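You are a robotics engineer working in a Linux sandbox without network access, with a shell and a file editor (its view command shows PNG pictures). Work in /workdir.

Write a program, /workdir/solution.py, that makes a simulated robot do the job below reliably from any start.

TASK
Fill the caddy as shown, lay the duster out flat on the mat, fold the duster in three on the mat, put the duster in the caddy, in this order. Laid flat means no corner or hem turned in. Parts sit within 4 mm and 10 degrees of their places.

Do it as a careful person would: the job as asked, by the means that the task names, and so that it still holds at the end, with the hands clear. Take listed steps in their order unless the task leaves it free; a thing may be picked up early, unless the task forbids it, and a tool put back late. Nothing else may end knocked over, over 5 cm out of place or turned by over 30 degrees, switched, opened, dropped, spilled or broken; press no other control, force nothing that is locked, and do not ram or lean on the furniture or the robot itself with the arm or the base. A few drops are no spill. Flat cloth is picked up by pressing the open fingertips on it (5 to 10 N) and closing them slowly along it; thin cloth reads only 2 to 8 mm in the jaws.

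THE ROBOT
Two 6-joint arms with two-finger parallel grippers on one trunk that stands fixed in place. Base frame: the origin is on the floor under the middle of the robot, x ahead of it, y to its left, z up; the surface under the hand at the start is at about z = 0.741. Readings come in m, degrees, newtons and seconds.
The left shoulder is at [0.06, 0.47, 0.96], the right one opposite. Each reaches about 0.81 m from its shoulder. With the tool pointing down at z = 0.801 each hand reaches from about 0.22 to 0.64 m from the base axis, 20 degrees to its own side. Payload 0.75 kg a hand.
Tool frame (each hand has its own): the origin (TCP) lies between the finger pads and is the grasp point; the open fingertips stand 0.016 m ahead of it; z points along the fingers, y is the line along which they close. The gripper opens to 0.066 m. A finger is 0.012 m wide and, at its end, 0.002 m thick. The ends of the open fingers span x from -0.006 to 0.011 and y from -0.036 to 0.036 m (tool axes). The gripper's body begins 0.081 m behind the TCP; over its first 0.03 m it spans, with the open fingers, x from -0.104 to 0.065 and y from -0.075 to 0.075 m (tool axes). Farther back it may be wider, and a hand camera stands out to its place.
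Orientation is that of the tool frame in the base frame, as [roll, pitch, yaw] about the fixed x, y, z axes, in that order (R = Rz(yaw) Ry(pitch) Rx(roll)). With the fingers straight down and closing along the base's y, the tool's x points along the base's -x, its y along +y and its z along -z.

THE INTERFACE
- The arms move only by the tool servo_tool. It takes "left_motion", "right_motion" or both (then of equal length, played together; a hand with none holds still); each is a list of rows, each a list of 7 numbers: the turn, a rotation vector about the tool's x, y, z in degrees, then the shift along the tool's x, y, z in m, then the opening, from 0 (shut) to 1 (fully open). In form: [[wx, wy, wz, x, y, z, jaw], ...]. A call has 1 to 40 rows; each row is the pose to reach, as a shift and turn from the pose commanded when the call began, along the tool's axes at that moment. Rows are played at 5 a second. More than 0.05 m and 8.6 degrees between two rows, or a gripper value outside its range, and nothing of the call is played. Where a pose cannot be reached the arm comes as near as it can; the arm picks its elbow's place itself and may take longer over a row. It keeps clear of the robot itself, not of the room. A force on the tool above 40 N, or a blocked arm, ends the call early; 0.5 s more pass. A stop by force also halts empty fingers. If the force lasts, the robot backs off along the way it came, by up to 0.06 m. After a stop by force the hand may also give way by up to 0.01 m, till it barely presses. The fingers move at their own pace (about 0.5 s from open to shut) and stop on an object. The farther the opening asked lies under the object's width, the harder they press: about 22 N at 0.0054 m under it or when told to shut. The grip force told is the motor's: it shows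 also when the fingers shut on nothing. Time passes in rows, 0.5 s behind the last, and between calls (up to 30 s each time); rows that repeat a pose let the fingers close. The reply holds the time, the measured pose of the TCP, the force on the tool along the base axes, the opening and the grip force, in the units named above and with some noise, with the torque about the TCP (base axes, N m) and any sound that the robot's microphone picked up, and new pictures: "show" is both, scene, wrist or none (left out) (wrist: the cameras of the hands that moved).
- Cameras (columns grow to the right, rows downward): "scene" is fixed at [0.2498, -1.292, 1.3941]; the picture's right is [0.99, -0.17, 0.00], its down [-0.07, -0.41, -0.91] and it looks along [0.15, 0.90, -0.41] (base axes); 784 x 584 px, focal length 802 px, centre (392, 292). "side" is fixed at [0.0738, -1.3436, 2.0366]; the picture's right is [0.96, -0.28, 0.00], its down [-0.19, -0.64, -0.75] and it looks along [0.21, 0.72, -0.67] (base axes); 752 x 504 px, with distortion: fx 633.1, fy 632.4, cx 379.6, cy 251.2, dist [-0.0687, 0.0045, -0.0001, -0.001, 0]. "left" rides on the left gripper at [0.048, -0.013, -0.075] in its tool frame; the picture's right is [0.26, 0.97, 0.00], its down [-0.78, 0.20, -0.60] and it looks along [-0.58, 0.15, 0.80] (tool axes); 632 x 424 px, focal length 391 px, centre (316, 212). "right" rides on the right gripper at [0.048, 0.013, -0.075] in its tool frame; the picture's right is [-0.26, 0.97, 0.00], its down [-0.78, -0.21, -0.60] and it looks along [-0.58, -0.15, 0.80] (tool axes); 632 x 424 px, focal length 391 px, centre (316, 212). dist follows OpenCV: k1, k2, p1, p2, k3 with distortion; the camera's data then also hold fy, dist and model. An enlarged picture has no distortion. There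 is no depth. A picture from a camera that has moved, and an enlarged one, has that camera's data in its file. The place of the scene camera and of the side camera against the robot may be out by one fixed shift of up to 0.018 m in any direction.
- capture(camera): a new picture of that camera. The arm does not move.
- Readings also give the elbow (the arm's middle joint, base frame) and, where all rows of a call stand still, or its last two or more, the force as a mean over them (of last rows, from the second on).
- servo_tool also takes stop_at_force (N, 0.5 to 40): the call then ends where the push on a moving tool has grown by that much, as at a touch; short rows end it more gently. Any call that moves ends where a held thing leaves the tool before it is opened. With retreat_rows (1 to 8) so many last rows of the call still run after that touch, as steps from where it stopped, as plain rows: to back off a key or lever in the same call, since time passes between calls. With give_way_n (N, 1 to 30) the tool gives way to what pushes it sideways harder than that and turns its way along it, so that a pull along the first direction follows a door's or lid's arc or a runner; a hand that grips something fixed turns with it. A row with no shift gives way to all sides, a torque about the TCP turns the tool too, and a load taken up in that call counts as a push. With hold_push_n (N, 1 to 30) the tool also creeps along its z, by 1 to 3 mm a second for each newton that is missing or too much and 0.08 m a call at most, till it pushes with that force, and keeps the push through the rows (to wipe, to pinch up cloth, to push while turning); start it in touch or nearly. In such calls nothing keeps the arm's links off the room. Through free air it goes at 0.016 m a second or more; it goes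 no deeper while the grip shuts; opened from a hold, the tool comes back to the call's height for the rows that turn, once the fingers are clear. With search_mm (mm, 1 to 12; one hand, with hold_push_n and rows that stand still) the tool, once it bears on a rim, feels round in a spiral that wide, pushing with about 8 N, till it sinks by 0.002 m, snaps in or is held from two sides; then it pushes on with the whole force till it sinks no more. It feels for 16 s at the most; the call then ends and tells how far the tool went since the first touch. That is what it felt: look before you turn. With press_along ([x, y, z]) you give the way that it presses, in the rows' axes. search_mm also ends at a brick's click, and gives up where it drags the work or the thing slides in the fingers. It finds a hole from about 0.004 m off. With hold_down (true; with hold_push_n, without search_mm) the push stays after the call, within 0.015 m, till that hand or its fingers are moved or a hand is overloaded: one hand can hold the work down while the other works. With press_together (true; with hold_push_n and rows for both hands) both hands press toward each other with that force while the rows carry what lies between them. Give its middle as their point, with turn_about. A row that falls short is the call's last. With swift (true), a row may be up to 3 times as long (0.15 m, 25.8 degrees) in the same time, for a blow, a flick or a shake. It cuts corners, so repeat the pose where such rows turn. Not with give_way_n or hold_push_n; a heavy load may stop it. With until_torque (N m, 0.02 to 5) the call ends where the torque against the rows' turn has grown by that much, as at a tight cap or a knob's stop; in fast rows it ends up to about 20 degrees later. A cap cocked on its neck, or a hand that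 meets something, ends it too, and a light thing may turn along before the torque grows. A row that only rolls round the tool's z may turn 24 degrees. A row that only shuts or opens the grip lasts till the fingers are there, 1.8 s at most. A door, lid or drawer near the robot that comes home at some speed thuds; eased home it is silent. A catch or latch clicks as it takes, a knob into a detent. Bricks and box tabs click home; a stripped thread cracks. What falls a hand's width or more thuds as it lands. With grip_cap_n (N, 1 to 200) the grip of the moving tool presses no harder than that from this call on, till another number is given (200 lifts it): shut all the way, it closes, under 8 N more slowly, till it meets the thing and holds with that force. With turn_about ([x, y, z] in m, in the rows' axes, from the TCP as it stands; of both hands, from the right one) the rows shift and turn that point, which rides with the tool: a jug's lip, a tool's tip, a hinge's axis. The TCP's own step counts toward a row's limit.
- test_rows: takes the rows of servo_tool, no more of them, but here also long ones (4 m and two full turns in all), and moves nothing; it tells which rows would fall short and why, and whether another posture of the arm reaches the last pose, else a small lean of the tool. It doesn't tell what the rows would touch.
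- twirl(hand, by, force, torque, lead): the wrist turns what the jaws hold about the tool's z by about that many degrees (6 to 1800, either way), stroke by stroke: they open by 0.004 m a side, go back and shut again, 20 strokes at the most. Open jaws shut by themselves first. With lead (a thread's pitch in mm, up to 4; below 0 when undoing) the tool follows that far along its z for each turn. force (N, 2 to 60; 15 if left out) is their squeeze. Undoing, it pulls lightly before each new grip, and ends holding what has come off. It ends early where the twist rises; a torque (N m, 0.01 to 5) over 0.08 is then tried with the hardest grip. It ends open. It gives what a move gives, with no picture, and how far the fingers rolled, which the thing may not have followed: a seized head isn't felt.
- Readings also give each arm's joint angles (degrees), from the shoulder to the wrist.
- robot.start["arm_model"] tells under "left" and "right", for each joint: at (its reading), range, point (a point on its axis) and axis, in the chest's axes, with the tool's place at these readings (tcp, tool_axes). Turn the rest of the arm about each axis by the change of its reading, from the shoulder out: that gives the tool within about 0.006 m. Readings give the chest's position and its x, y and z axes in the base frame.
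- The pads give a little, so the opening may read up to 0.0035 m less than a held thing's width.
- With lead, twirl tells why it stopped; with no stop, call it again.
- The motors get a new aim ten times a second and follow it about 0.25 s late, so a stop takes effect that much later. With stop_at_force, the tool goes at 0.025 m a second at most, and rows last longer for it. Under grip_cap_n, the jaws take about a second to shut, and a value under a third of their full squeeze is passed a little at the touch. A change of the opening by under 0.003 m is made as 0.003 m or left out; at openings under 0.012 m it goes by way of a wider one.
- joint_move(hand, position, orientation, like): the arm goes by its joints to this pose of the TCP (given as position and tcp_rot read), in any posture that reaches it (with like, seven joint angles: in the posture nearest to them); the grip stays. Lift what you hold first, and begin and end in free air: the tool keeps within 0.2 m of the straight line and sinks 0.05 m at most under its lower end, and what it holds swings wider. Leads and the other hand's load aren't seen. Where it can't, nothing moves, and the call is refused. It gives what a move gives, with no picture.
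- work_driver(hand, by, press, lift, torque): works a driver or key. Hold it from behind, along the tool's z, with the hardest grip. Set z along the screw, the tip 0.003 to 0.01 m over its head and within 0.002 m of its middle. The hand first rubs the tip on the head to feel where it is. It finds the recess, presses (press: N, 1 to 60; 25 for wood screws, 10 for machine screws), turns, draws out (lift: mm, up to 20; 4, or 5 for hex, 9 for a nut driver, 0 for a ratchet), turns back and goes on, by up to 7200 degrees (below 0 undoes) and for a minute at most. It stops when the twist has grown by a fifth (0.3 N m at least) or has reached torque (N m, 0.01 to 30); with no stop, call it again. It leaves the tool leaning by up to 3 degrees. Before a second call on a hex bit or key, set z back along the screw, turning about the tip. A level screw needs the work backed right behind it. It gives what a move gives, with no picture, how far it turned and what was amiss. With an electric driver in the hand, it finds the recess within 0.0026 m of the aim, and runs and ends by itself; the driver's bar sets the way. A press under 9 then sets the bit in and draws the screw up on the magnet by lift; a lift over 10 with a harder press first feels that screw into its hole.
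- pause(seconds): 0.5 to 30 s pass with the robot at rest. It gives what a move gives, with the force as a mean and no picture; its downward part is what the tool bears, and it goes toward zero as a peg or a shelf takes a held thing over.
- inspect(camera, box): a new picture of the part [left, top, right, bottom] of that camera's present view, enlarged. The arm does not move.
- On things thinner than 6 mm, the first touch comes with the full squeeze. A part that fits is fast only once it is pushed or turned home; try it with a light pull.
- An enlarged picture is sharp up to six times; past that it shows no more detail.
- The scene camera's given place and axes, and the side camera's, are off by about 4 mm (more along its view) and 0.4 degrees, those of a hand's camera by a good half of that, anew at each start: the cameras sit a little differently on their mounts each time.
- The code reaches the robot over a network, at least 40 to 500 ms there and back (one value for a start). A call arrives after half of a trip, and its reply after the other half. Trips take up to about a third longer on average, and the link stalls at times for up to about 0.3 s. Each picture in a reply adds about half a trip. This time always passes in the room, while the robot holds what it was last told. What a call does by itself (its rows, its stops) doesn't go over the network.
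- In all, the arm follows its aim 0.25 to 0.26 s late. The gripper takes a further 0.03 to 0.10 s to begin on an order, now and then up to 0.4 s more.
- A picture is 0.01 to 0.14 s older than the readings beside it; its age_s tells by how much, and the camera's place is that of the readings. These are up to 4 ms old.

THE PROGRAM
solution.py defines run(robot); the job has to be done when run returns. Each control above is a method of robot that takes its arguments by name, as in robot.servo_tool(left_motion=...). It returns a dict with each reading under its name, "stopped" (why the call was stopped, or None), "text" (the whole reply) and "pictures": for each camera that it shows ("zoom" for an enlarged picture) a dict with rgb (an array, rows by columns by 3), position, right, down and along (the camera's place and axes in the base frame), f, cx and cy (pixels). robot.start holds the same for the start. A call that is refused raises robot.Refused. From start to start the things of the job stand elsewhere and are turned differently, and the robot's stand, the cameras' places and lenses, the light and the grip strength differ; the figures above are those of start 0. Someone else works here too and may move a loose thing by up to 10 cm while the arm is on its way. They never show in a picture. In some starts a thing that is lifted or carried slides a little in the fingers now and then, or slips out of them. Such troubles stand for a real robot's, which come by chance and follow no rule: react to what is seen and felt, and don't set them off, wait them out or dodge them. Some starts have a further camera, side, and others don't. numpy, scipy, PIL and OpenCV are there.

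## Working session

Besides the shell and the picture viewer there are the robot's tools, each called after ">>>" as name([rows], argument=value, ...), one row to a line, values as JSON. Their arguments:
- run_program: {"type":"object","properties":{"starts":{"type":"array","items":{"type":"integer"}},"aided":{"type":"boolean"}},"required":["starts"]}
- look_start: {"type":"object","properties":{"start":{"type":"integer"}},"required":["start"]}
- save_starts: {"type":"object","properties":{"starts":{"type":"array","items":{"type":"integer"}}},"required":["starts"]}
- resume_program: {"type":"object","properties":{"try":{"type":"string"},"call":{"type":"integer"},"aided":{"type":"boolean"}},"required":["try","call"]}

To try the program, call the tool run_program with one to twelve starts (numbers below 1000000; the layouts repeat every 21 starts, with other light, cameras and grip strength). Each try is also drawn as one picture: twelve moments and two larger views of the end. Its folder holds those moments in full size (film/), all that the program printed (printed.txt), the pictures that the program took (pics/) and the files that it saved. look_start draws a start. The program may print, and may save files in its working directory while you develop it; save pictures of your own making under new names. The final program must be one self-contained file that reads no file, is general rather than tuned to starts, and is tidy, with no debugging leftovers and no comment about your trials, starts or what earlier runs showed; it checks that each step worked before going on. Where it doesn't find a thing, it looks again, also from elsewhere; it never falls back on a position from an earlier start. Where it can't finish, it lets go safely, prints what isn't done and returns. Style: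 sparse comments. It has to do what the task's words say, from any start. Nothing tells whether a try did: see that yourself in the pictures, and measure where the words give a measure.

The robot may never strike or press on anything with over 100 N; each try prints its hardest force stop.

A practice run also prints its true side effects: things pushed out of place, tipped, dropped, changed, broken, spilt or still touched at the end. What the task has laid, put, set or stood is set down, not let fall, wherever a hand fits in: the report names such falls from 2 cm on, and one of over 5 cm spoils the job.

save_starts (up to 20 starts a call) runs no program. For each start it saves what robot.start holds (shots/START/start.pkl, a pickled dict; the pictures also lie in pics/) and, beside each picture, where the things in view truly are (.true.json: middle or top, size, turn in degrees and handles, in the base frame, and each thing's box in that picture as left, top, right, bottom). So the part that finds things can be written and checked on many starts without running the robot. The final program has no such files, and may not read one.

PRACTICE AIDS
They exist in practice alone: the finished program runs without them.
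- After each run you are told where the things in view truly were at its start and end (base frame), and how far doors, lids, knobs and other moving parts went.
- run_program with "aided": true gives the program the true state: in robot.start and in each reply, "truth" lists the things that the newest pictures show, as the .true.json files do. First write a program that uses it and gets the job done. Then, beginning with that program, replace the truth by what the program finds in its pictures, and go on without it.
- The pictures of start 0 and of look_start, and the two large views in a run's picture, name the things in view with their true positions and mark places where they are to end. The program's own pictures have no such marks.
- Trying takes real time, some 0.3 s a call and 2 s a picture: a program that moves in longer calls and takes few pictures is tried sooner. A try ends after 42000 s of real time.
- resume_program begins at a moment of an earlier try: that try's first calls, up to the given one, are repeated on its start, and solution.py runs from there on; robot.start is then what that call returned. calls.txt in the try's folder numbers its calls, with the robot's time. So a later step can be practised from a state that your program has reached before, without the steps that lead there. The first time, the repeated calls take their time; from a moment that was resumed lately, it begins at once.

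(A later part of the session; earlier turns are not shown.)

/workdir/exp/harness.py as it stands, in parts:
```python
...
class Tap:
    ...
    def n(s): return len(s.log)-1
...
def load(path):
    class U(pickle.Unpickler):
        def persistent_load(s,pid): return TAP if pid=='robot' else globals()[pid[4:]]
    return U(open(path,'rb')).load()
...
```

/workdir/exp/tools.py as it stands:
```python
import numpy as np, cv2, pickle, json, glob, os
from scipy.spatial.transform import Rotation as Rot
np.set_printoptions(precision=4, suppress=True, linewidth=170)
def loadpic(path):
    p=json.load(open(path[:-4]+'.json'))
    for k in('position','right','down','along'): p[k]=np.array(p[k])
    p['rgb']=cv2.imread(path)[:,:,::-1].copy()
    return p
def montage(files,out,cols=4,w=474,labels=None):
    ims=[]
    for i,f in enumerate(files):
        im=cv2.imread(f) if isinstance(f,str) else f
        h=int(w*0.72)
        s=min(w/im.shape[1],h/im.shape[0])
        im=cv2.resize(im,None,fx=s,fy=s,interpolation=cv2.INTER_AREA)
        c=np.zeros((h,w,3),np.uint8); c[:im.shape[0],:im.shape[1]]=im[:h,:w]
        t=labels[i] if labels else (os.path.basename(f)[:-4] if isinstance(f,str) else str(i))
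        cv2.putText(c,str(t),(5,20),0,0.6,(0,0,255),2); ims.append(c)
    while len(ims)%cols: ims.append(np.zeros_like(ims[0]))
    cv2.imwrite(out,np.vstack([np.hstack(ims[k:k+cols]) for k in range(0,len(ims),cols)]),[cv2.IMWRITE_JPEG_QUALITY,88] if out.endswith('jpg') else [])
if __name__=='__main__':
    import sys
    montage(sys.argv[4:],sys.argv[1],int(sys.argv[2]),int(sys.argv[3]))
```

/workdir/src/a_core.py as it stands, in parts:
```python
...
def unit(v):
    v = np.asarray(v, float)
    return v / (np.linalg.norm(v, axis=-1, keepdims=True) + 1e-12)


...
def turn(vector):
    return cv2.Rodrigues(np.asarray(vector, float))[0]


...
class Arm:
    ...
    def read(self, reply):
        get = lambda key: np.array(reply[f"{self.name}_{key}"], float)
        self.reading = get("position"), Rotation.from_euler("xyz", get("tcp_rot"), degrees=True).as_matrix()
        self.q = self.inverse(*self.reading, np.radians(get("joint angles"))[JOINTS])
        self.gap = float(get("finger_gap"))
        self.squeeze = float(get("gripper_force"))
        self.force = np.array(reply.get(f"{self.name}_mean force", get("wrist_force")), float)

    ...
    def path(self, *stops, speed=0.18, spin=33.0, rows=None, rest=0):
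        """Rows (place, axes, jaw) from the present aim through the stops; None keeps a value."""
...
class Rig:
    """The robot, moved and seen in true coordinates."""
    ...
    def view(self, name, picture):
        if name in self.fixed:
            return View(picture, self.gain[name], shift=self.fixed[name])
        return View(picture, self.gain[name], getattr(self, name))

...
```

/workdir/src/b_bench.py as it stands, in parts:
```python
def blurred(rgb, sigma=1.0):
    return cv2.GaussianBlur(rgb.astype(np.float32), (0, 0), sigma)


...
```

>>> run_program(starts=[2,6], aided=true)

```text
start 2: the program ran to its end; ended at 54 s after 41 calls; force stops 0; side effects: none; picture: runs/006_start2/film.png
truly, at the start (base frame, m): caddy middle [0.431, -0.354, 0.755], turned -91.0 degrees; beeswax tin middle [0.295, 0.369, 0.757], turned -100.0 degrees; cork rubbing block middle [0.305, 0.453, 0.758], turned -177.0 degrees; pale filler stick middle [0.378, 0.318, 0.765], turned 72.0 degrees; dark filler stick middle [0.311, 0.298, 0.765], turned 113.0 degrees; small oil bottle middle [0.364, 0.408, 0.781], turned 61.0 degrees; duster middle [0.534, 0.378, 0.752], its own corners [[0.413, 0.481, 0.741], [0.462, 0.26, 0.746], [0.633, 0.311, 0.742], [0.626, 0.48, 0.742]], 51% lying open; mat top [0.44, 0.015, 0.743], turned -90.0 degrees; caddy top [0.431, -0.386, 0.746], turned -91.0 degrees; leaflet middle [0.769, 0.22, 0.873], turned -90.0 degrees
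truly, at the end (base frame, m): caddy middle [0.431, -0.354, 0.755], turned -91.0 degrees; beeswax tin middle [0.295, 0.369, 0.757], turned -100.0 degrees; cork rubbing block middle [0.305, 0.453, 0.758], turned -177.0 degrees; pale filler stick middle [0.373, 0.314, 0.765], turned 66.0 degrees; dark filler stick middle [0.311, 0.298, 0.765], turned 113.0 degrees; small oil bottle middle [0.364, 0.408, 0.781], turned 61.0 degrees; duster middle [0.375, 0.119, 0.749], its own corners [[0.203, 0.198, 0.736], [0.315, -0.041, 0.744], [0.503, 0.09, 0.745], [0.466, 0.283, 0.747]], 78% lying open; mat top [0.44, 0.015, 0.743], turned -90.0 degrees; caddy top [0.431, -0.386, 0.746], turned -91.0 degrees; forked post middle [0.33, -0.561, 0.75], turned 0.0 degrees; model slat middle [0.498, -0.5, 0.745], turned 0.0 degrees; model leg middle [0.31, -0.667, 0.768], turned -93.0 degrees; crest rail middle [0.498, -0.556, 0.747], turned 0.0 degrees; cherry plank middle [0.498, -0.61, 0.752], turned 0.0 degrees; dark plank middle [0.498, -0.653, 0.752], turned 0.0 degrees; model leg middle [0.318, -0.733, 0.768], turned -88.0 degrees
081] {'name': 'mat', 'top': [0.44, 0.015, 0.743], 'size': [0.49, 0.36], 'yaw': -90.0} [0.12 0.31 0.45 0.62 0.36 0.46 0.23 0.31 0.29 0.29 0.42 0.22 0.35 0.34 0.46 0.4 ]
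[18 t=20 w=49] [-0.19  1.11  0.11  2.98 -0.86 -0.42] [-0.12 -0.04 -0.01] [-1.3311  2.4706  1.6257]
[18 t=20 w=49] [ 0.98  0.99 -0.33 -1.06 -0.26  1.87] [-0.11  0.1   0.06] [2.01   2.0827 1.4758]
[18 t=20 w=49] {'scene': array([-0.0002, -0.0004,  0.0002, -0.0011,  0.0011, -0.0006]), 'side': array([-0.0016,  0.0029, -0.0007, -0.0021, -0.0056, -0.004 ])}
[18 t=20 w=49] checkpoint survey
[19 t=20 w=52] duster [[0.413, 0.481, 0.741], [0.462, 0.26, 0.746], [0.633, 0.311, 0.742], [0.626, 0.48, 0.742]] 0.51 0.786
[19 t=20 w=52] [0.4796 0.2903] 0.0
[21 t=26 w=60]  left p [0.4807 0.2895 0.7755] err [ 1.1 -0.8  0.5] [ 0.  -0.1  0.1] F [ 3.8 -2.1  4.4] gap 0.0391 0.2
[21 t=26 w=60]  left p [0.4807 0.2895 0.7755] err [ 1.1 -0.8  0.5] [ 0.  -0.1  0.1] F [ 3.8 -2.1  4.4] gap 0.0391 0.2
[23 t=27 w=65]  left p [0.4809 0.2897 0.7582] err [ 1.3 -0.6  0.2] [ 0.  -0.2  0.2] F [ 4.9 -1.4  3.7] gap 0.0391 0.0
[24 t=28 w=70] push3 left p [0.4774 0.2904 0.7521] err [-2.2  0.2 -5.9] [0.1 0.7 0.1] F [ 2.9 -1.7  4.2] gap 0.0391 0.0
[25 t=30 w=76] push7 left p [0.4745 0.2917 0.7474] err [ -5.    1.4 -10.6] [0.3 1.1 0.1] F [ 4.  -2.6 10.2] gap 0.0391 0.0
[27 t=30 w=80] duster [[0.413, 0.486, 0.741], [0.459, 0.257, 0.747], [0.633, 0.311, 0.742], [0.626, 0.48, 0.742]] 0.53 0.786
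[28 t=38 w=151] closed left p [0.4741 0.2919 0.7473] err [ -5.4   1.6 -10.7] [0.3 1.3 0.1] F [-1.9  0.1 10. ] gap 0.0021 11.1
[29 t=38 w=154] duster [[0.42, 0.514, 0.739], [0.469, 0.272, 0.743], [0.634, 0.31, 0.742], [0.627, 0.48, 0.742]] 0.57 0.783
[30 t=40 w=167] lifted left p [0.4781 0.291  0.7934] err [-1.4  0.8 -4.6] [ 0.2  0.6 -0. ] F [-3.1  0.5 -7. ] gap 0.0021 11.8
[32 t=40 w=173] duster [[0.413, 0.509, 0.739], [0.469, 0.272, 0.784], [0.634, 0.309, 0.742], [0.627, 0.48, 0.742]] 0.57 0.807
[32 t=40 w=173] checkpoint lifted
[33 t=46 w=215] dragged left p [ 0.3142 -0.0032  0.7856] err [ 1.5  2.7 -4.4] [ 0.7  0.  -0. ] F [-9.5 17.8  2.1] gap 0.0021 11.2
[35 t=46 w=221] duster [[0.204, 0.199, 0.736], [0.315, -0.021, 0.76], [0.503, 0.09, 0.745], [0.466, 0.283, 0.747]] 0.75 0.8
[39 t=50 w=250] duster [[0.203, 0.198, 0.736], [0.315, -0.041, 0.744], [0.503, 0.09, 0.745], [0.466, 0.283, 0.747]] 0.78 0.781
[41 t=53 w=257] duster [[0.203, 0.198, 0.736], [0.315, -0.041, 0.744], [0.503, 0.09, 0.745], [0.466, 0.283, 0.747]] 0.78 0.781
[41 t=53 w=257] end

start 6: the program ran to its end; ended at 55 s after 44 calls; force stops 0; side effects: none; picture: runs/006_start6/film.png
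truly, at the start (base frame, m): caddy middle [0.456, -0.354, 0.755], turned -86.0 degrees; beeswax tin middle [0.359, 0.306, 0.757], turned 98.0 degrees; cork rubbing block middle [0.376, 0.382, 0.758], turned -84.0 degrees; pale filler stick middle [0.285, 0.343, 0.765], turned -25.0 degrees; dark filler stick middle [0.299, 0.466, 0.765], turned -80.0 degrees; small oil bottle middle [0.31, 0.399, 0.781], turned 162.0 degrees; duster middle [0.534, 0.378, 0.752], its own corners [[0.413, 0.481, 0.741], [0.462, 0.26, 0.746], [0.633, 0.311, 0.742], [0.626, 0.48, 0.742]], 51% lying open; mat top [0.44, 0.015, 0.743], turned -90.0 degrees; caddy top [0.459, -0.386, 0.746], turned -86.0 degrees
truly, at the end (base frame, m): caddy middle [0.456, -0.354, 0.755], turned -86.0 degrees; beeswax tin middle [0.359, 0.306, 0.757], turned 98.0 degrees; cork rubbing block middle [0.376, 0.382, 0.758], turned -86.0 degrees; pale filler stick middle [0.285, 0.343, 0.765], turned -25.0 degrees; dark filler stick middle [0.299, 0.466, 0.765], turned -80.0 degrees; small oil bottle middle [0.31, 0.399, 0.781], turned 162.0 degrees; duster middle [0.395, 0.114, 0.748], its own corners [[0.243, 0.224, 0.747], [0.301, -0.041, 0.744], [0.502, 0.086, 0.744], [0.512, 0.262, 0.746]], 80% lying open; mat top [0.44, 0.015, 0.743], turned -90.0 degrees; caddy top [0.459, -0.386, 0.746], turned -86.0 degrees; forked post middle [0.33, -0.561, 0.75], turned 0.0 degrees; model slat middle [0.498, -0.5, 0.745], turned 0.0 degrees; model leg middle [0.31, -0.667, 0.768], turned -93.0 degrees; crest rail middle [0.498, -0.556, 0.747], turned 0.0 degrees; cherry plank middle [0.498, -0.61, 0.752], turned 0.0 degrees; dark plank middle [0.498, -0.653, 0.752], turned 0.0 degrees; model leg middle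 [0.318, -0.733, 0.768], turned -88.0 degrees
148 -0.0675] {'name': 'mat', 'top': [0.44, 0.015, 0.743], 'size': [0.49, 0.36], 'yaw': -90.0} [2.22 0.33 0.33 0.56 0.47 0.54 0.39 0.45 0.36 0.38 0.22 0.27 0.48 1.16 0.4  0.35]
[18 t=18 w=42] [-0.63  0.27  0.15  3.97 -1.12  1.7 ] [-0.03 -0.11 -0.06] [-2.0607  0.5901 -0.8705]
[18 t=18 w=42] [ 0.39  0.09 -0.56  0.45 -0.38 -1.38] [-0.05  0.12  0.06] [1.1055 1.5085 0.7322]
[18 t=18 w=42] {'scene': array([ 0.0001,  0.0012,  0.0004, -0.0041,  0.0014,  0.0004]), 'side': array([-0.001 ,  0.0019,  0.001 ,  0.0058, -0.0009, -0.0031])}
[18 t=18 w=42] checkpoint survey
[19 t=18 w=44] duster [[0.413, 0.481, 0.741], [0.462, 0.26, 0.746], [0.633, 0.311, 0.742], [0.626, 0.48, 0.742]] 0.51 0.786
[19 t=18 w=44] [0.4796 0.2903] 0.0
[21 t=22 w=51]  left p [0.4819 0.2911 0.7764] err [2.3 0.8 1.4] [ 0.2 -0.2  0.2] F [2.2 0.1 4.7] gap 0.0398 0.0
[24 t=25 w=56]  left p [0.4791 0.289  0.7749] err [-0.5 -1.2 -0.1] [-0.1  0.2 -0. ] F [-5.9  2.7 -1.8] gap 0.0398 0.2
[26 t=26 w=62]  left p [0.4801 0.289  0.758 ] err [ 0.5 -1.3 -0. ] [-0.1  0.1  0.1] F [-3.6  1.9  4.6] gap 0.0398 0.1
[27 t=27 w=68] push3 left p [0.4794 0.2894 0.7535] err [-0.1 -0.8 -4.5] [-0.   0.4  0.1] F [-1.2  1.7  6.4] gap 0.0398 0.0
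[28 t=28 w=76] push7 left p [0.4795 0.2895 0.7535] err [-0.  -0.7 -4.5] [-0.   0.4  0.1] F [-3.3  1.3 12.8] gap 0.0398 0.5
[30 t=28 w=79] duster [[0.413, 0.481, 0.741], [0.466, 0.259, 0.75], [0.633, 0.311, 0.742], [0.626, 0.48, 0.742]] 0.52 0.786
[31 t=41 w=200] closed left p [0.4796 0.2889 0.7532] err [ 0.  -1.3 -4.8] [0.  0.3 0. ] F [-3.4  1.5 14.5] gap 0.002 18.5
[32 t=41 w=202] duster [[0.417, 0.509, 0.741], [0.477, 0.27, 0.741], [0.634, 0.31, 0.742], [0.627, 0.48, 0.742]] 0.56 0.784
[33 t=43 w=212] lifted left p [0.4779 0.2895 0.7912] err [-1.7 -0.8 -6.8] [ 0.4  0.9 -0.3] F [-1.2 -0.5 -8.6] gap 0.002 17.4
[35 t=43 w=215] duster [[0.417, 0.511, 0.738], [0.479, 0.27, 0.771], [0.635, 0.309, 0.742], [0.627, 0.48, 0.742]] 0.57 0.793
[35 t=43 w=215] checkpoint lifted
[36 t=48 w=256] dragged left p [ 0.3165 -0.0016  0.7858] err [ 0.6  3.6 -4.2] [ 0.8 -0.1 -0. ] F [-9.6 17.1  2.7] gap 0.002 18.1
[38 t=48 w=259] duster [[0.244, 0.225, 0.746], [0.32, -0.025, 0.773], [0.502, 0.086, 0.744], [0.512, 0.262, 0.746]] 0.77 0.792
[42 t=52 w=289] duster [[0.243, 0.224, 0.747], [0.301, -0.041, 0.744], [0.502, 0.086, 0.744], [0.512, 0.262, 0.746]] 0.8 0.774
[44 t=55 w=296] duster [[0.243, 0.224, 0.747], [0.301, -0.041, 0.744], [0.502, 0.086, 0.744], [0.512, 0.262, 0.746]] 0.8 0.774
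[44 t=55 w=296] end
```

```bash
cd /workdir; head -3 runs/006_start2/printed.txt; ls runs/006_start2 runs/006_start2/pics; cat runs/006_start2/calls.txt | cut -c1-150 | tail -25; python3 exp/tools.py v/m.jpg 4 490 $(ls runs/006_start2/pics/*.png | tail -13)
```

```text
/workdir/runs/006_start2 True
[18 t=20 w=49] mat [0.4327 0.0141 0.0081] {'name': 'mat', 'top': [0.44, 0.015, 0.743], 'size': [0.49, 0.36], 'yaw': -90.0} [0.12 0.31 0.45 0.62 0.36 0.46 0.23 0.31 0.29 0.29 0.42 0.22 0.35 0.34 0.46 0.4 ]
[18 t=20 w=49] [-0.19  1.11  0.11  2.98 -0.86 -0.42] [-0.12 -0.04 -0.01] [-1.3311  2.4706  1.6257]
runs/006_start2:
calls.txt
ck_lifted_32.pkl
ck_survey_18.pkl
film
film.png
log.pkl
pics
printed.txt
solution.py

runs/006_start2/pics:
000_left.json
000_left.png
000_right.json
000_right.png
000_scene.json
000_scene.png
000_side.json
000_side.png
002_left.json
002_left.png
003_right.json
003_right.png
006_left.json
006_left.png
007_right.json
007_right.png
009_left.json
009_left.png
010_right.json
010_right.png
013_left.json
013_left.png
014_right.json
014_right.png
016_left.json
016_left.png
017_right.json
017_right.png
020_left.json
020_left.png
021_right.json
021_right.png
022_scene.json
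022_scene.png
025_left.json
025_left.png
030_left.json
030_left.png
031_scene.json
031_scene.png
034_left.json
034_left.png
036_left.json
036_left.png
037_scene.json
037_scene.png
040_left.json
040_left.png
041_scene.json
041_scene.png
045_scene.json
045_scene.png
047_scene.json
047_scene.png
17 20.5 s capture
18 20.8 s capture
19 21.7 s capture
20 24.0 s servo_tool
21 25.7 s servo_tool
22 25.9 s capture
23 27.3 s servo_tool
24 28.4 s servo_tool
25 29.5 s servo_tool
26 29.6 s capture
27 29.9 s capture
28 38.1 s servo_tool
29 38.3 s capture
30 39.9 s servo_tool
31 40.0 s capture
32 40.3 s capture
33 45.6 s servo_tool
34 45.8 s capture
35 46.0 s capture
36 47.2 s servo_tool
37 48.7 s servo_tool
38 50.4 s servo_tool
39 50.6 s capture
40 53.4 s pause
41 53.6 s capture
```

View /workdir/v/m.jpg

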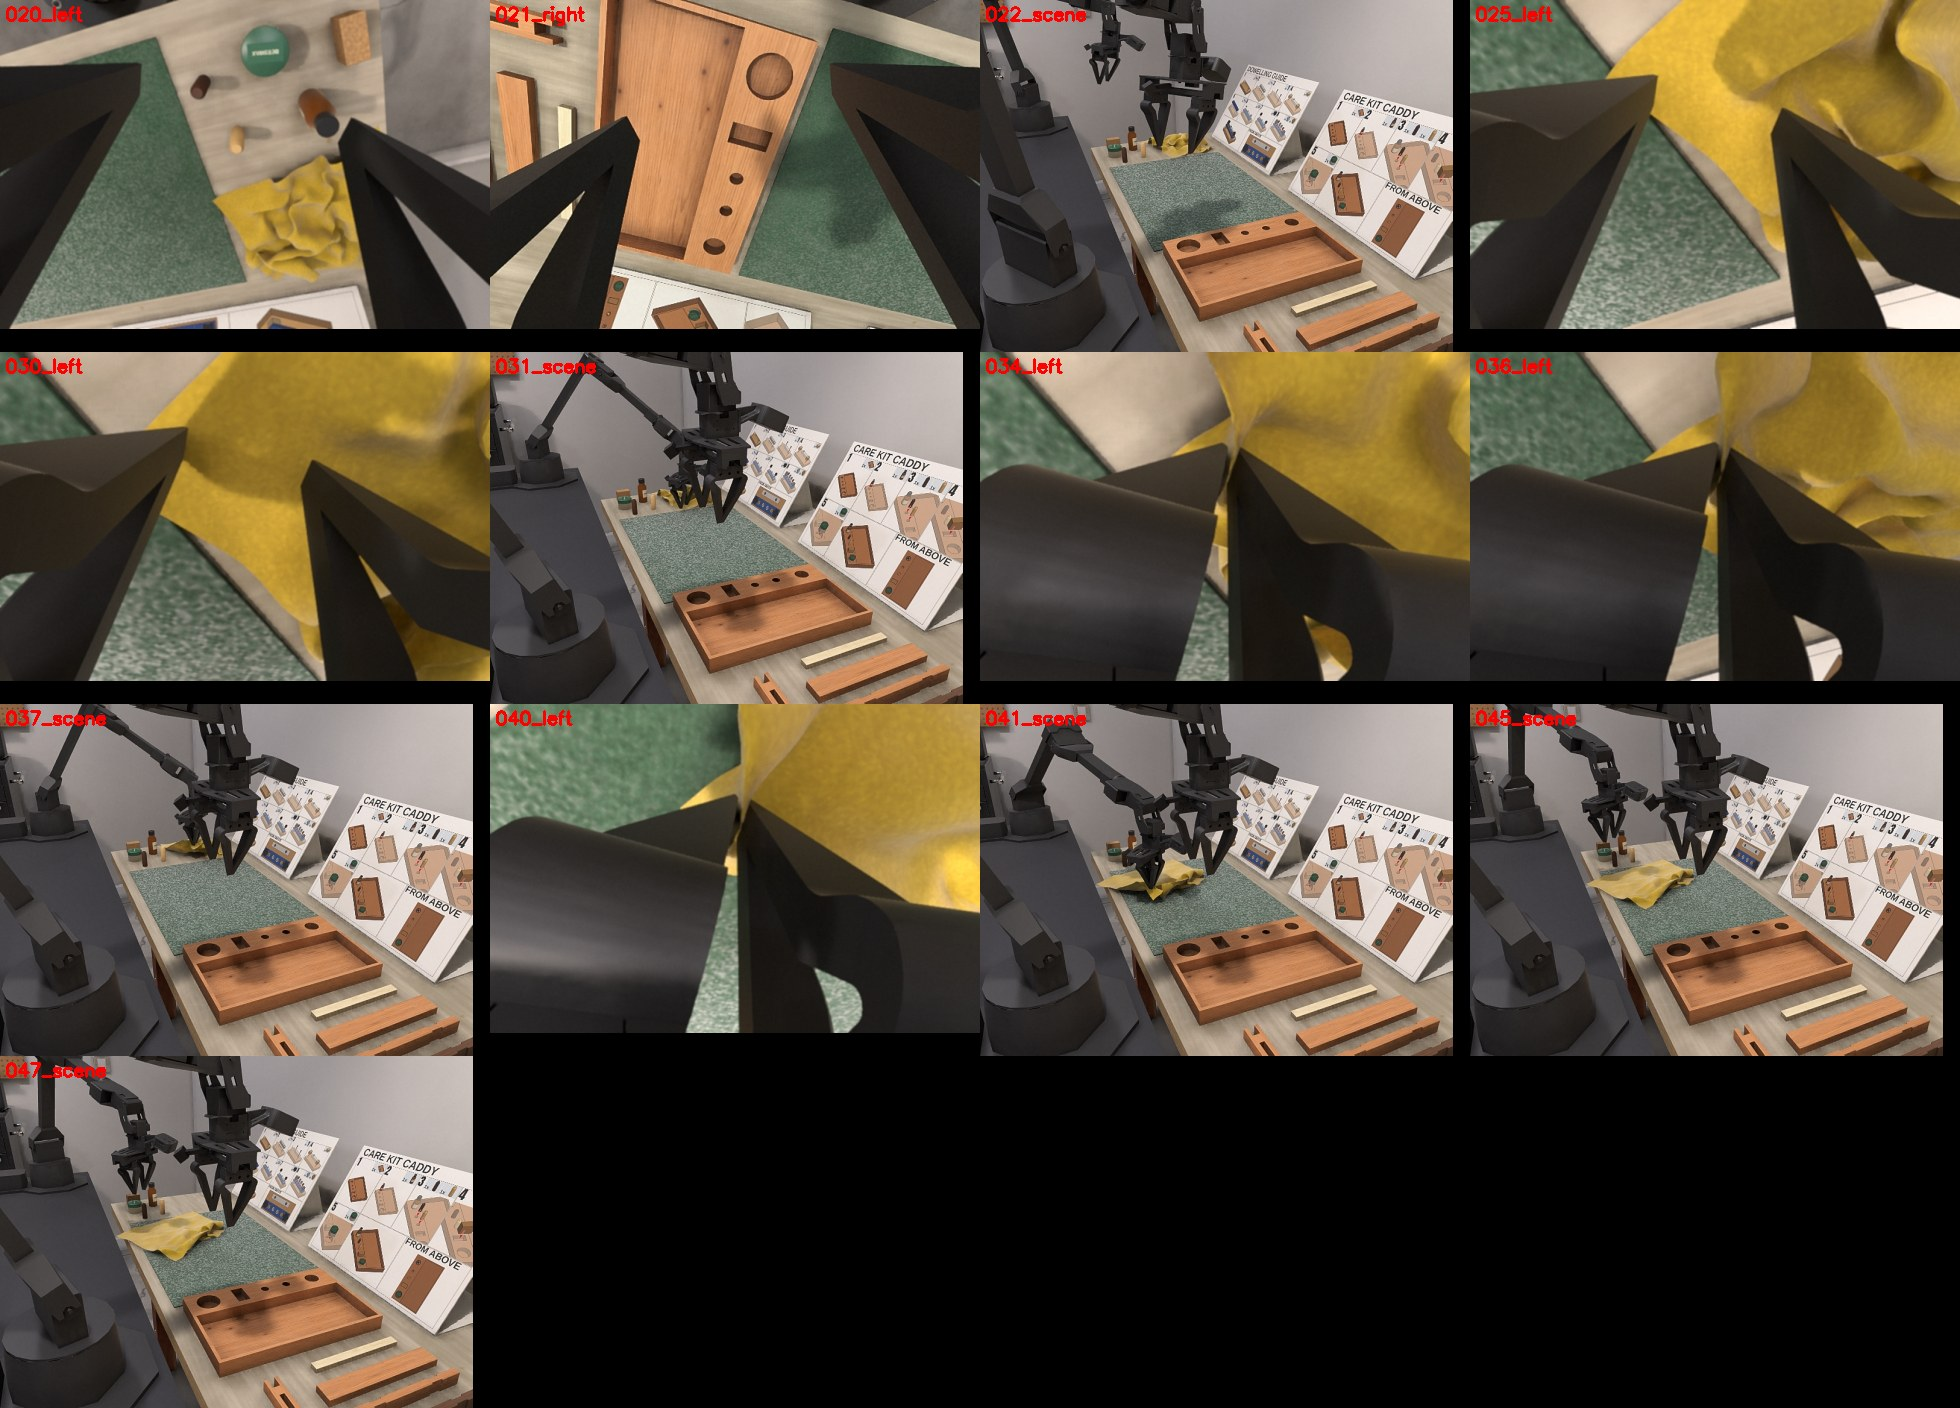

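```bash
cd /workdir; python3 - <<'E'
import cv2,numpy as np,sys
sys.path.insert(0,'exp')
from tools import *
ims=[]
for f in ['runs/006_start2/pics/009_left.png','runs/006_start2/pics/010_right.png','runs/006_start6/pics/002_left.png','runs/006_start6/pics/003_right.png']:
    im=cv2.imread(f); im=(255*(im/255.)**0.55).astype(np.uint8)
    ims.append(cv2.resize(im,None,fx=1.5,fy=1.5,interpolation=cv2.INTER_CUBIC))
cv2.imwrite('v/m.jpg',np.vstack([np.hstack(ims[:2]),np.hstack(ims[2:])]))
E
cat runs/006_start2/pics/009_left.json
```

```text
{"position": [0.2622, 0.1818, 1.0181], "right": [0.5063, 0.8624, -0.002], "down": [0.6757, -0.3951, 0.6224], "along": [0.536, -0.3165, -0.7826], "f": 391.3, "cx": 316.0, "cy": 212.0, "age_s": 0.019}
```

View /workdir/v/m.jpg

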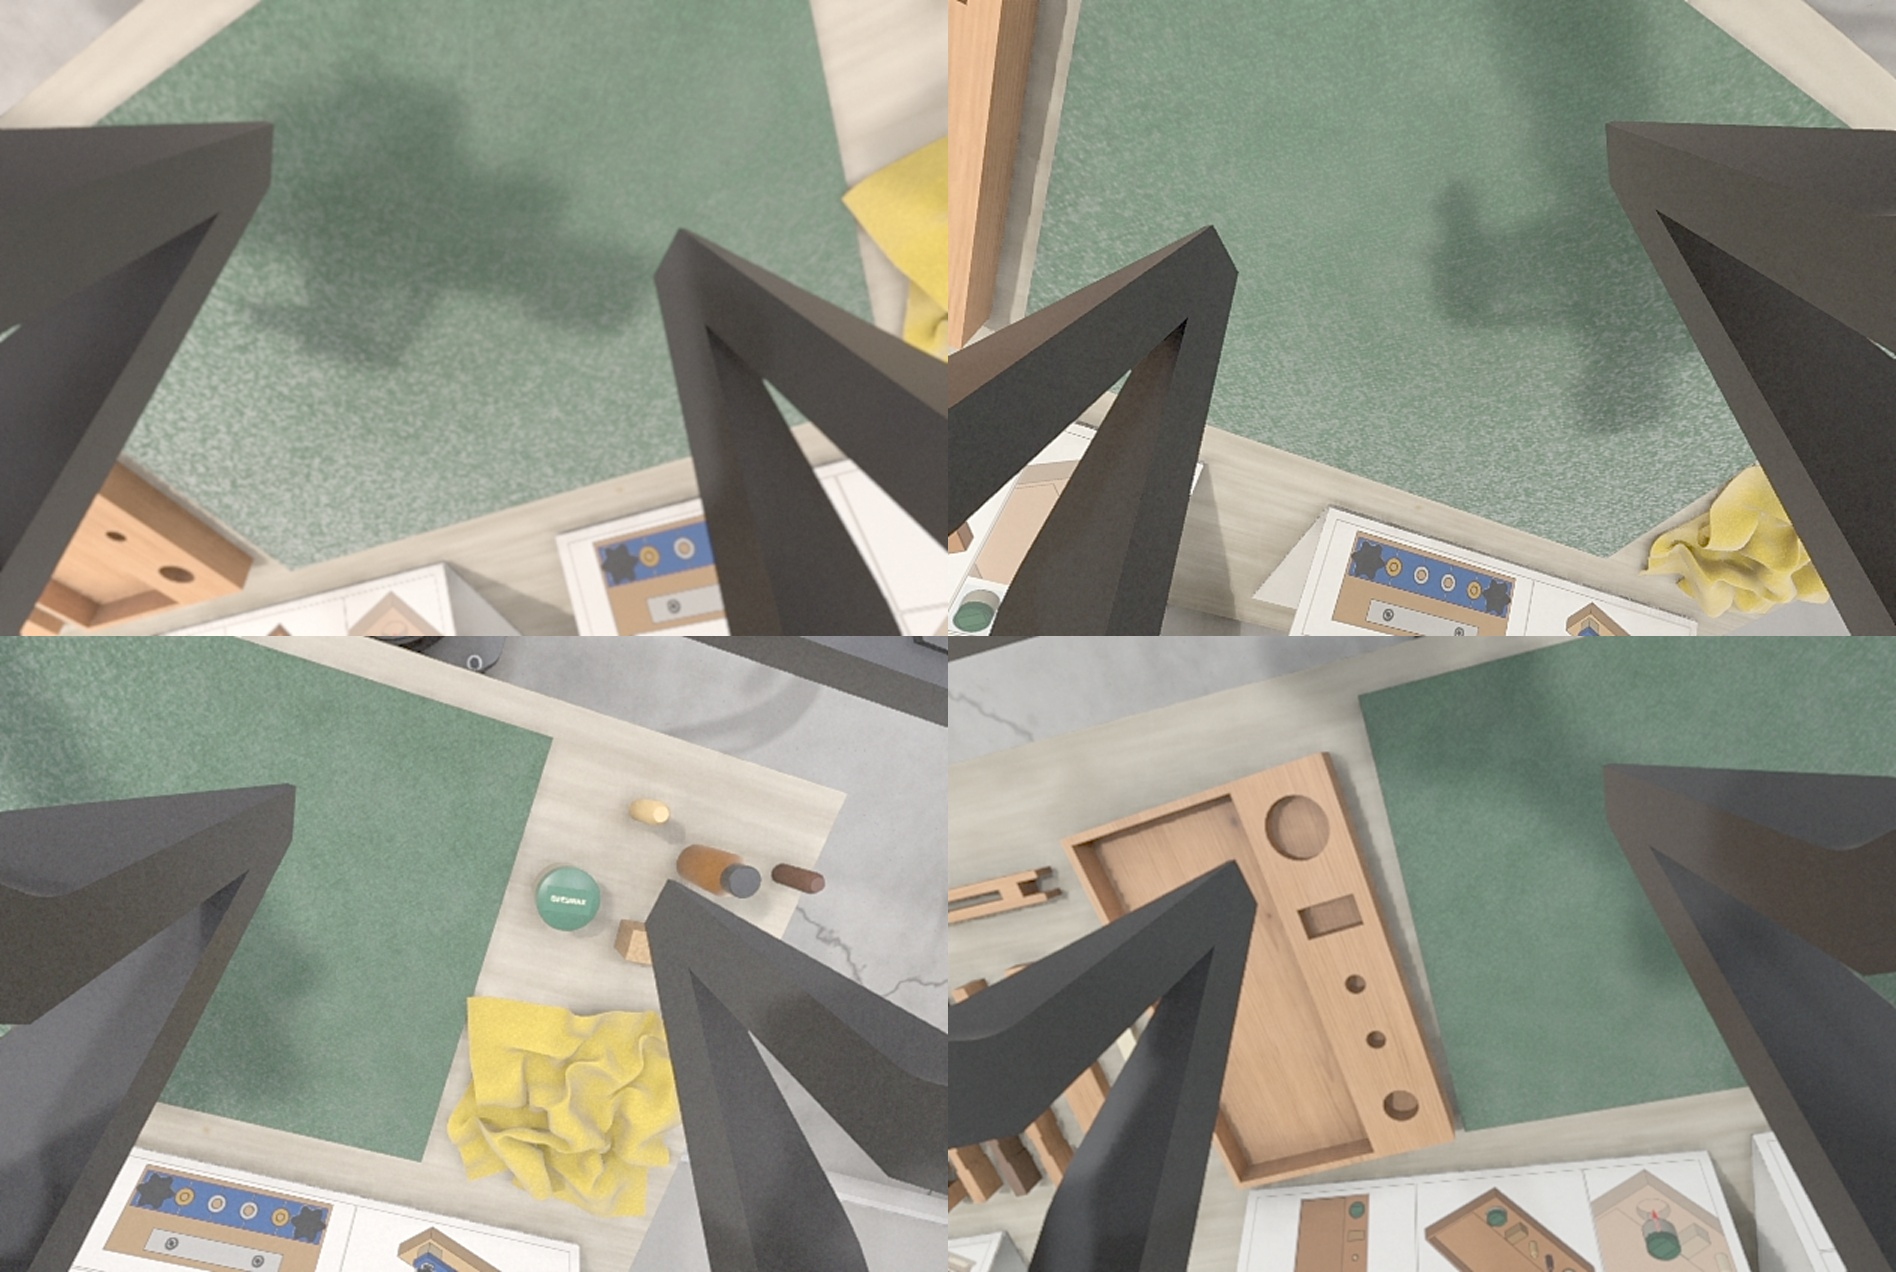

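```bash
cd /workdir; cat > exp/fit_finger.py <<'E'
import pickle,json,sys
exec(open('src/a_core.py').read()+open('src/b_bench.py').read())
np.set_printoptions(precision=4,suppress=True,linewidth=170)
class R: pass
data=[]
for s in range(40):
    r=R(); r.start=pickle.load(open(f'shots/{s}/start.pkl','rb'))
    rig=Rig(r)
    for a in rig.arms:
        v=rig.view(a.name,r.start['pictures'][a.name])
        data.append(dict(s=s,n=a.name,c=a.eye[0],C=a.eye[1],f=v.f,cc=v.centre,gap=a.gap,img=np.log(blurred(v.rgb,0.8).mean(-1)+15),rgb=v.rgb))
print(np.array([d['c'] for d in data if d['n']=='left']).std(0),np.array([d['f'][0] for d in data])[:20],np.std([d['gap'] for d in data]))
def outline(m,sign,gap=0.066):
    h=gap/2
    P=np.array([[m[0],h+m[1],0.016-0.02],[m[2],h+m[3],0.016],[m[4],h+m[5],0.016],[m[6],h+m[5],0.016-0.025]])
    return P*[1,sign,1]
def proj(d,P,t):
    l=(P-d['c']-d['C']@t[3:])@(d['C']@turn(t[:3])); return l[:,:2]/l[:,2:]*d['f']+d['cc']
m=np.array([0.011,0.012,0.005,0.001,-0.006,0.0,-0.009])
def samples(uv):
    pts=[];nr=[];seg=[]
    for k in range(3):
        a,b=uv[k],uv[k+1]; n=unit([(b-a)[1],-(b-a)[0]])
        if n@(a-uv.mean(0))<0: n=-n
        for t in np.linspace(0.1,0.9,14): pts.append(a+(b-a)*t); nr.append(n); seg.append(k)
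    return np.array(pts),np.array(nr),np.array(seg)
def val(img,p): return ndimage.map_coordinates(img,[p[...,1],p[...,0]],order=1,mode='nearest')
def find(d,m,t=None):
    out=[]
    for sign in(-1,1):
        uv=proj(d,outline(m,sign),np.zeros(6) if t is None else t); pts,nr,seg=samples(uv)
        if t is None:
            sh=np.stack(np.meshgrid(np.arange(-40,41,1.5),np.arange(-40,41,1.5)),-1).reshape(-1,1,2)
            sc=np.clip(val(d['img'],pts+sh+3*nr)-val(d['img'],pts+sh-3*nr),-0.5,0.5).sum(1)
            pts=pts+sh[sc.argmax()]
        st=np.arange(-6,6.01,0.2) if t is None else np.arange(-3,3.01,0.1)
        prof=np.exp(val(d['img'],pts[:,None]+nr[:,None]*st[:,None]))
        g=ndimage.gaussian_filter1d(prof,4,axis=1,order=1); k=g.argmax(1)
        out.append((sign,pts+nr*st[k,None],seg))
    return out
def res(d,m,t,obs):
    r=[]
    for sign,p,seg in obs:
        uv=proj(d,outline(m,sign),t); a,b=uv[seg],uv[seg+1]; n=unit(np.c_[(b-a)[:,1],-(b-a)[:,0]])
        r.append(((p-a)*n).sum(1))
    return np.concatenate(r)
sig=np.array([0.003]*3+[0.003]*3)
T=[None]*len(data)
for it in range(4):
    obs=[find(d,m,t if it>1 else None) for d,t in zip(data,T)]
    def F(x):
        return np.concatenate([np.r_[res(d,x[:7],x[7+6*i:13+6*i],o)*0.5,x[7+6*i:13+6*i]/sig] for i,(d,o) in enumerate(zip(data,obs))])
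    from scipy.sparse import lil_matrix
    S=lil_matrix((90*len(data),7+6*len(data)),dtype=int)
    for i in range(len(data)): S[90*i:90*i+90,:7]=1; S[90*i:90*i+90,7+6*i:13+6*i]=1
    x0=np.r_[m,np.ravel([np.zeros(6) if t is None else t for t in T])]
    sol=least_squares(F,x0,jac_sparsity=S,loss='soft_l1',x_scale=0.001,max_nfev=30)
    m=sol.x[:7]; T=list(sol.x[7:].reshape(-1,6))
    rr=np.array([res(d,m,t,o) for d,t,o in zip(data,T,obs)])
    print(m*1e3,'med',np.median(np.abs(rr)),'worst',np.median(np.abs(rr),1).max(),'mean',np.mean(T,0)*1e3,'std',np.std(T,0)*1e3)
print(np.median(rr,0).round(1))
ims=[]
for d,t in list(zip(data,T))[:6]:
    im=cv2.resize((255*(np.clip(d['rgb'],0,255)/255.)**0.6).astype(np.uint8)[:,:,::-1],None,fx=1,fy=1).copy()
    for sg in(-1,1): cv2.polylines(im,[(proj(d,outline(m,sg),t)*16).astype(np.int32)],False,(0,0,255),1,cv2.LINE_AA,4)
    ims.append(im)
cv2.imwrite('v/m.jpg',np.vstack([np.hstack(ims[:3]),np.hstack(ims[3:])]))
print(np.array(T)[[4,5,12,13]]*1e3)
E
time python3 exp/fit_finger.py
```

```text
[0.0006 0.0005 0.0001] [391.3 391.3 391.3 391.3 391.3 391.3 391.3 391.3 391.3 391.3 391.3 391.3 391.3 391.3 391.3 391.3 391.3 391.3 391.3 391.3] 7.071067811865677e-05
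[11.0875 16.9118  8.6515  0.0402 -1.9492  0.2018 -6.3378] med 0.478193530352888 worst 1.9705307370306189 mean [ 0.4209 -0.1582  2.9768  0.0381 -0.0123  0.1966] std [ 0.7198  2.0186 16.4211  1.5943  1.5928  2.9605]
[13.5077  6.3515  8.7883 -0.1068 -1.8494  0.1241 -6.0776] med 0.2924653857635686 worst 1.3419674318476016 mean [ 0.6747 -0.0345 -0.4296 -0.0752  0.0216  0.0903] std [0.9489 1.2083 9.0277 1.5883 1.3629 3.3611]
[13.4695  6.5443  8.8007 -0.1103 -1.9035  0.1391 -6.1576] med 0.2687376282299263 worst 0.9409427276298121 mean [ 0.5593  0.001  -0.5147 -0.076   0.0058  0.0867] std [0.3085 1.0753 8.7147 1.5804 1.3907 3.3605]
[13.5142  6.3954  8.8009 -0.1089 -1.8997  0.1368 -6.1475] med 0.28471202832093256 worst 1.0011126037522797 mean [ 0.5658 -0.0014 -0.496  -0.0757  0.006   0.0867] std [0.3136 1.0863 8.6157 1.5802 1.3842 3.3602]
[-0.1 -0.   0.  -0.   0.  -0.   0.   0.   0.   0.   0.   0.1  0.1 -0.  -0.4 -0.3 -0.2 -0.2 -0.1 -0.   0.1  0.2  0.3  0.3  0.2  0.2  0.5  0.5 -0.2  0.1  0.   0.  -0.
 -0.1 -0.1 -0.3 -0.2 -0.3 -0.2  0.  -0.5 -0.4  0.   0.  -0.  -0.  -0.  -0.  -0.   0.  -0.1 -0.1 -0.  -0.1 -0.   0.1  0.4  0.3  0.2  0.1  0.1 -0.  -0.2 -0.3 -0.3 -0.2
 -0.3 -0.5 -0.5 -0.7 -0.4 -0.3 -0.2 -0.   0.   0.1  0.2  0.3  0.2  0.2  0.3  0.3  0.3  0.4]
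[[ 0.2896 -0.9989 -7.0698 -0.3348  0.6067  5.1982]
 [ 0.1723  1.4854  7.1034  1.2554  1.2993  3.1178]
 [ 0.6062 -1.373  -7.578  -1.206  -0.5754 -2.7816]
 [ 0.2252  0.9898  5.8373 -0.381   3.7422 -3.5026]]
real	0m15.820s
user	0m15.126s
sys	0m0.670s
```

```bash
cd /workdir; python3 - <<'E'
s=open('exp/fit_finger.py').read()
s=s.replace("uv=proj(d,outline(m,sign)","uv=proj(d,outline(pick(m,d,sign),sign)").replace("outline(m,sg)","outline(pick(m,d,sg),sg)")
s=s.replace("m=np.array([0.011,0.012,0.005,0.001,-0.006,0.0,-0.009])","m=np.tile([0.0135,0.0064,0.0088,0.0,-0.0019,0.0,-0.006],2)\ndef pick(m,d,sign): return m[:7] if sign*d['c'][1]>0 else m[7:]")
s=s.replace("x[:7]","x[:14]").replace("x[7+6*i:13+6*i]","x[14+6*i:20+6*i]").replace("7+6*len(data)","14+6*len(data)").replace("90*i+90,:7]","90*i+90,:14]").replace(",7+6*i:13+6*i]",",14+6*i:20+6*i]").replace("sol.x[7:]","sol.x[14:]")
s=s.replace("print(m*1e3,","print(m.reshape(2,7)*1e3,")
open('exp/fit_finger.py','w').write(s)
E
python3 exp/fit_finger.py
```

```text
[0.0006 0.0005 0.0001] [391.3 391.3 391.3 391.3 391.3 391.3 391.3 391.3 391.3 391.3 391.3 391.3 391.3 391.3 391.3 391.3 391.3 391.3 391.3 391.3] 7.071067811865677e-05
[[13.5979  6.7572  8.8956  0.066  -1.67   -0.0237 -3.7339]
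 [12.8597  7.8404  8.4959  0.0878 -1.8226  0.113  -7.0258]] med 0.13327406947288734 worst 0.4424378222583991 mean [ 0.0122 -0.066   0.131   0.0014 -0.0612  0.1985] std [0.46   0.5483 2.0124 1.46   1.3841 2.7223]
[[13.5441  6.9134  8.886   0.0629 -1.6664 -0.0298 -3.7265]
 [12.9018  7.635   8.4955  0.0965 -1.7956  0.1    -7.0143]] med 0.13141792667324825 worst 0.40912916745768435 mean [ 0.0101 -0.0632  0.1444  0.0001 -0.0607  0.2047] std [0.4226 0.5101 1.9347 1.4665 1.3875 2.7242]
[[13.4686  7.1525  8.9001  0.0513 -1.6507 -0.0339 -3.7508]
 [12.9657  7.3682  8.5569  0.0916 -1.7948  0.0944 -7.0236]] med 0.13566008771964455 worst 0.43891148666453406 mean [ 0.0086 -0.0358  0.0712 -0.0004 -0.0609  0.2028] std [0.389  0.4471 1.9092 1.4676 1.3905 2.7264]
[[13.4515  7.2013  8.9     0.0528 -1.6456 -0.0355 -3.7485]
 [12.981   7.3197  8.5567  0.09   -1.7984  0.0981 -7.0317]] med 0.11325138243663613 worst 0.3992561966013224 mean [ 0.0087 -0.0409  0.0809 -0.0001 -0.0611  0.203 ] std [0.3861 0.4423 1.8992 1.4676 1.3913 2.726 ]
[-0.  -0.  -0.  -0.  -0.  -0.  -0.  -0.  -0.   0.1  0.   0.   0.  -0.1 -0.  -0.  -0.  -0.  -0.  -0.   0.   0.   0.   0.  -0.  -0.  -0.   0.  -0.   0.   0.   0.   0.
 -0.  -0.  -0.  -0.  -0.  -0.  -0.  -0.  -0.  -0.   0.   0.  -0.  -0.  -0.  -0.   0.  -0.  -0.  -0.  -0.  -0.1  0.1  0.  -0.   0.   0.  -0.  -0.  -0.  -0.  -0.  -0.
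  0.  -0.   0.  -0.   0.   0.  -0.  -0.  -0.   0.   0.   0.   0.  -0.  -0.  -0.  -0.   0. ]
[[-0.2378  0.3382 -0.5179 -0.6985  0.6321  5.0315]
 [-0.3349  0.3191  0.6319  1.5976  1.3135  3.0076]
 [ 0.2762 -0.5768 -1.338  -1.4664 -0.5668 -2.9105]
 [-0.1985  0.2305  0.4063 -0.0793  3.7436 -3.5949]]
```

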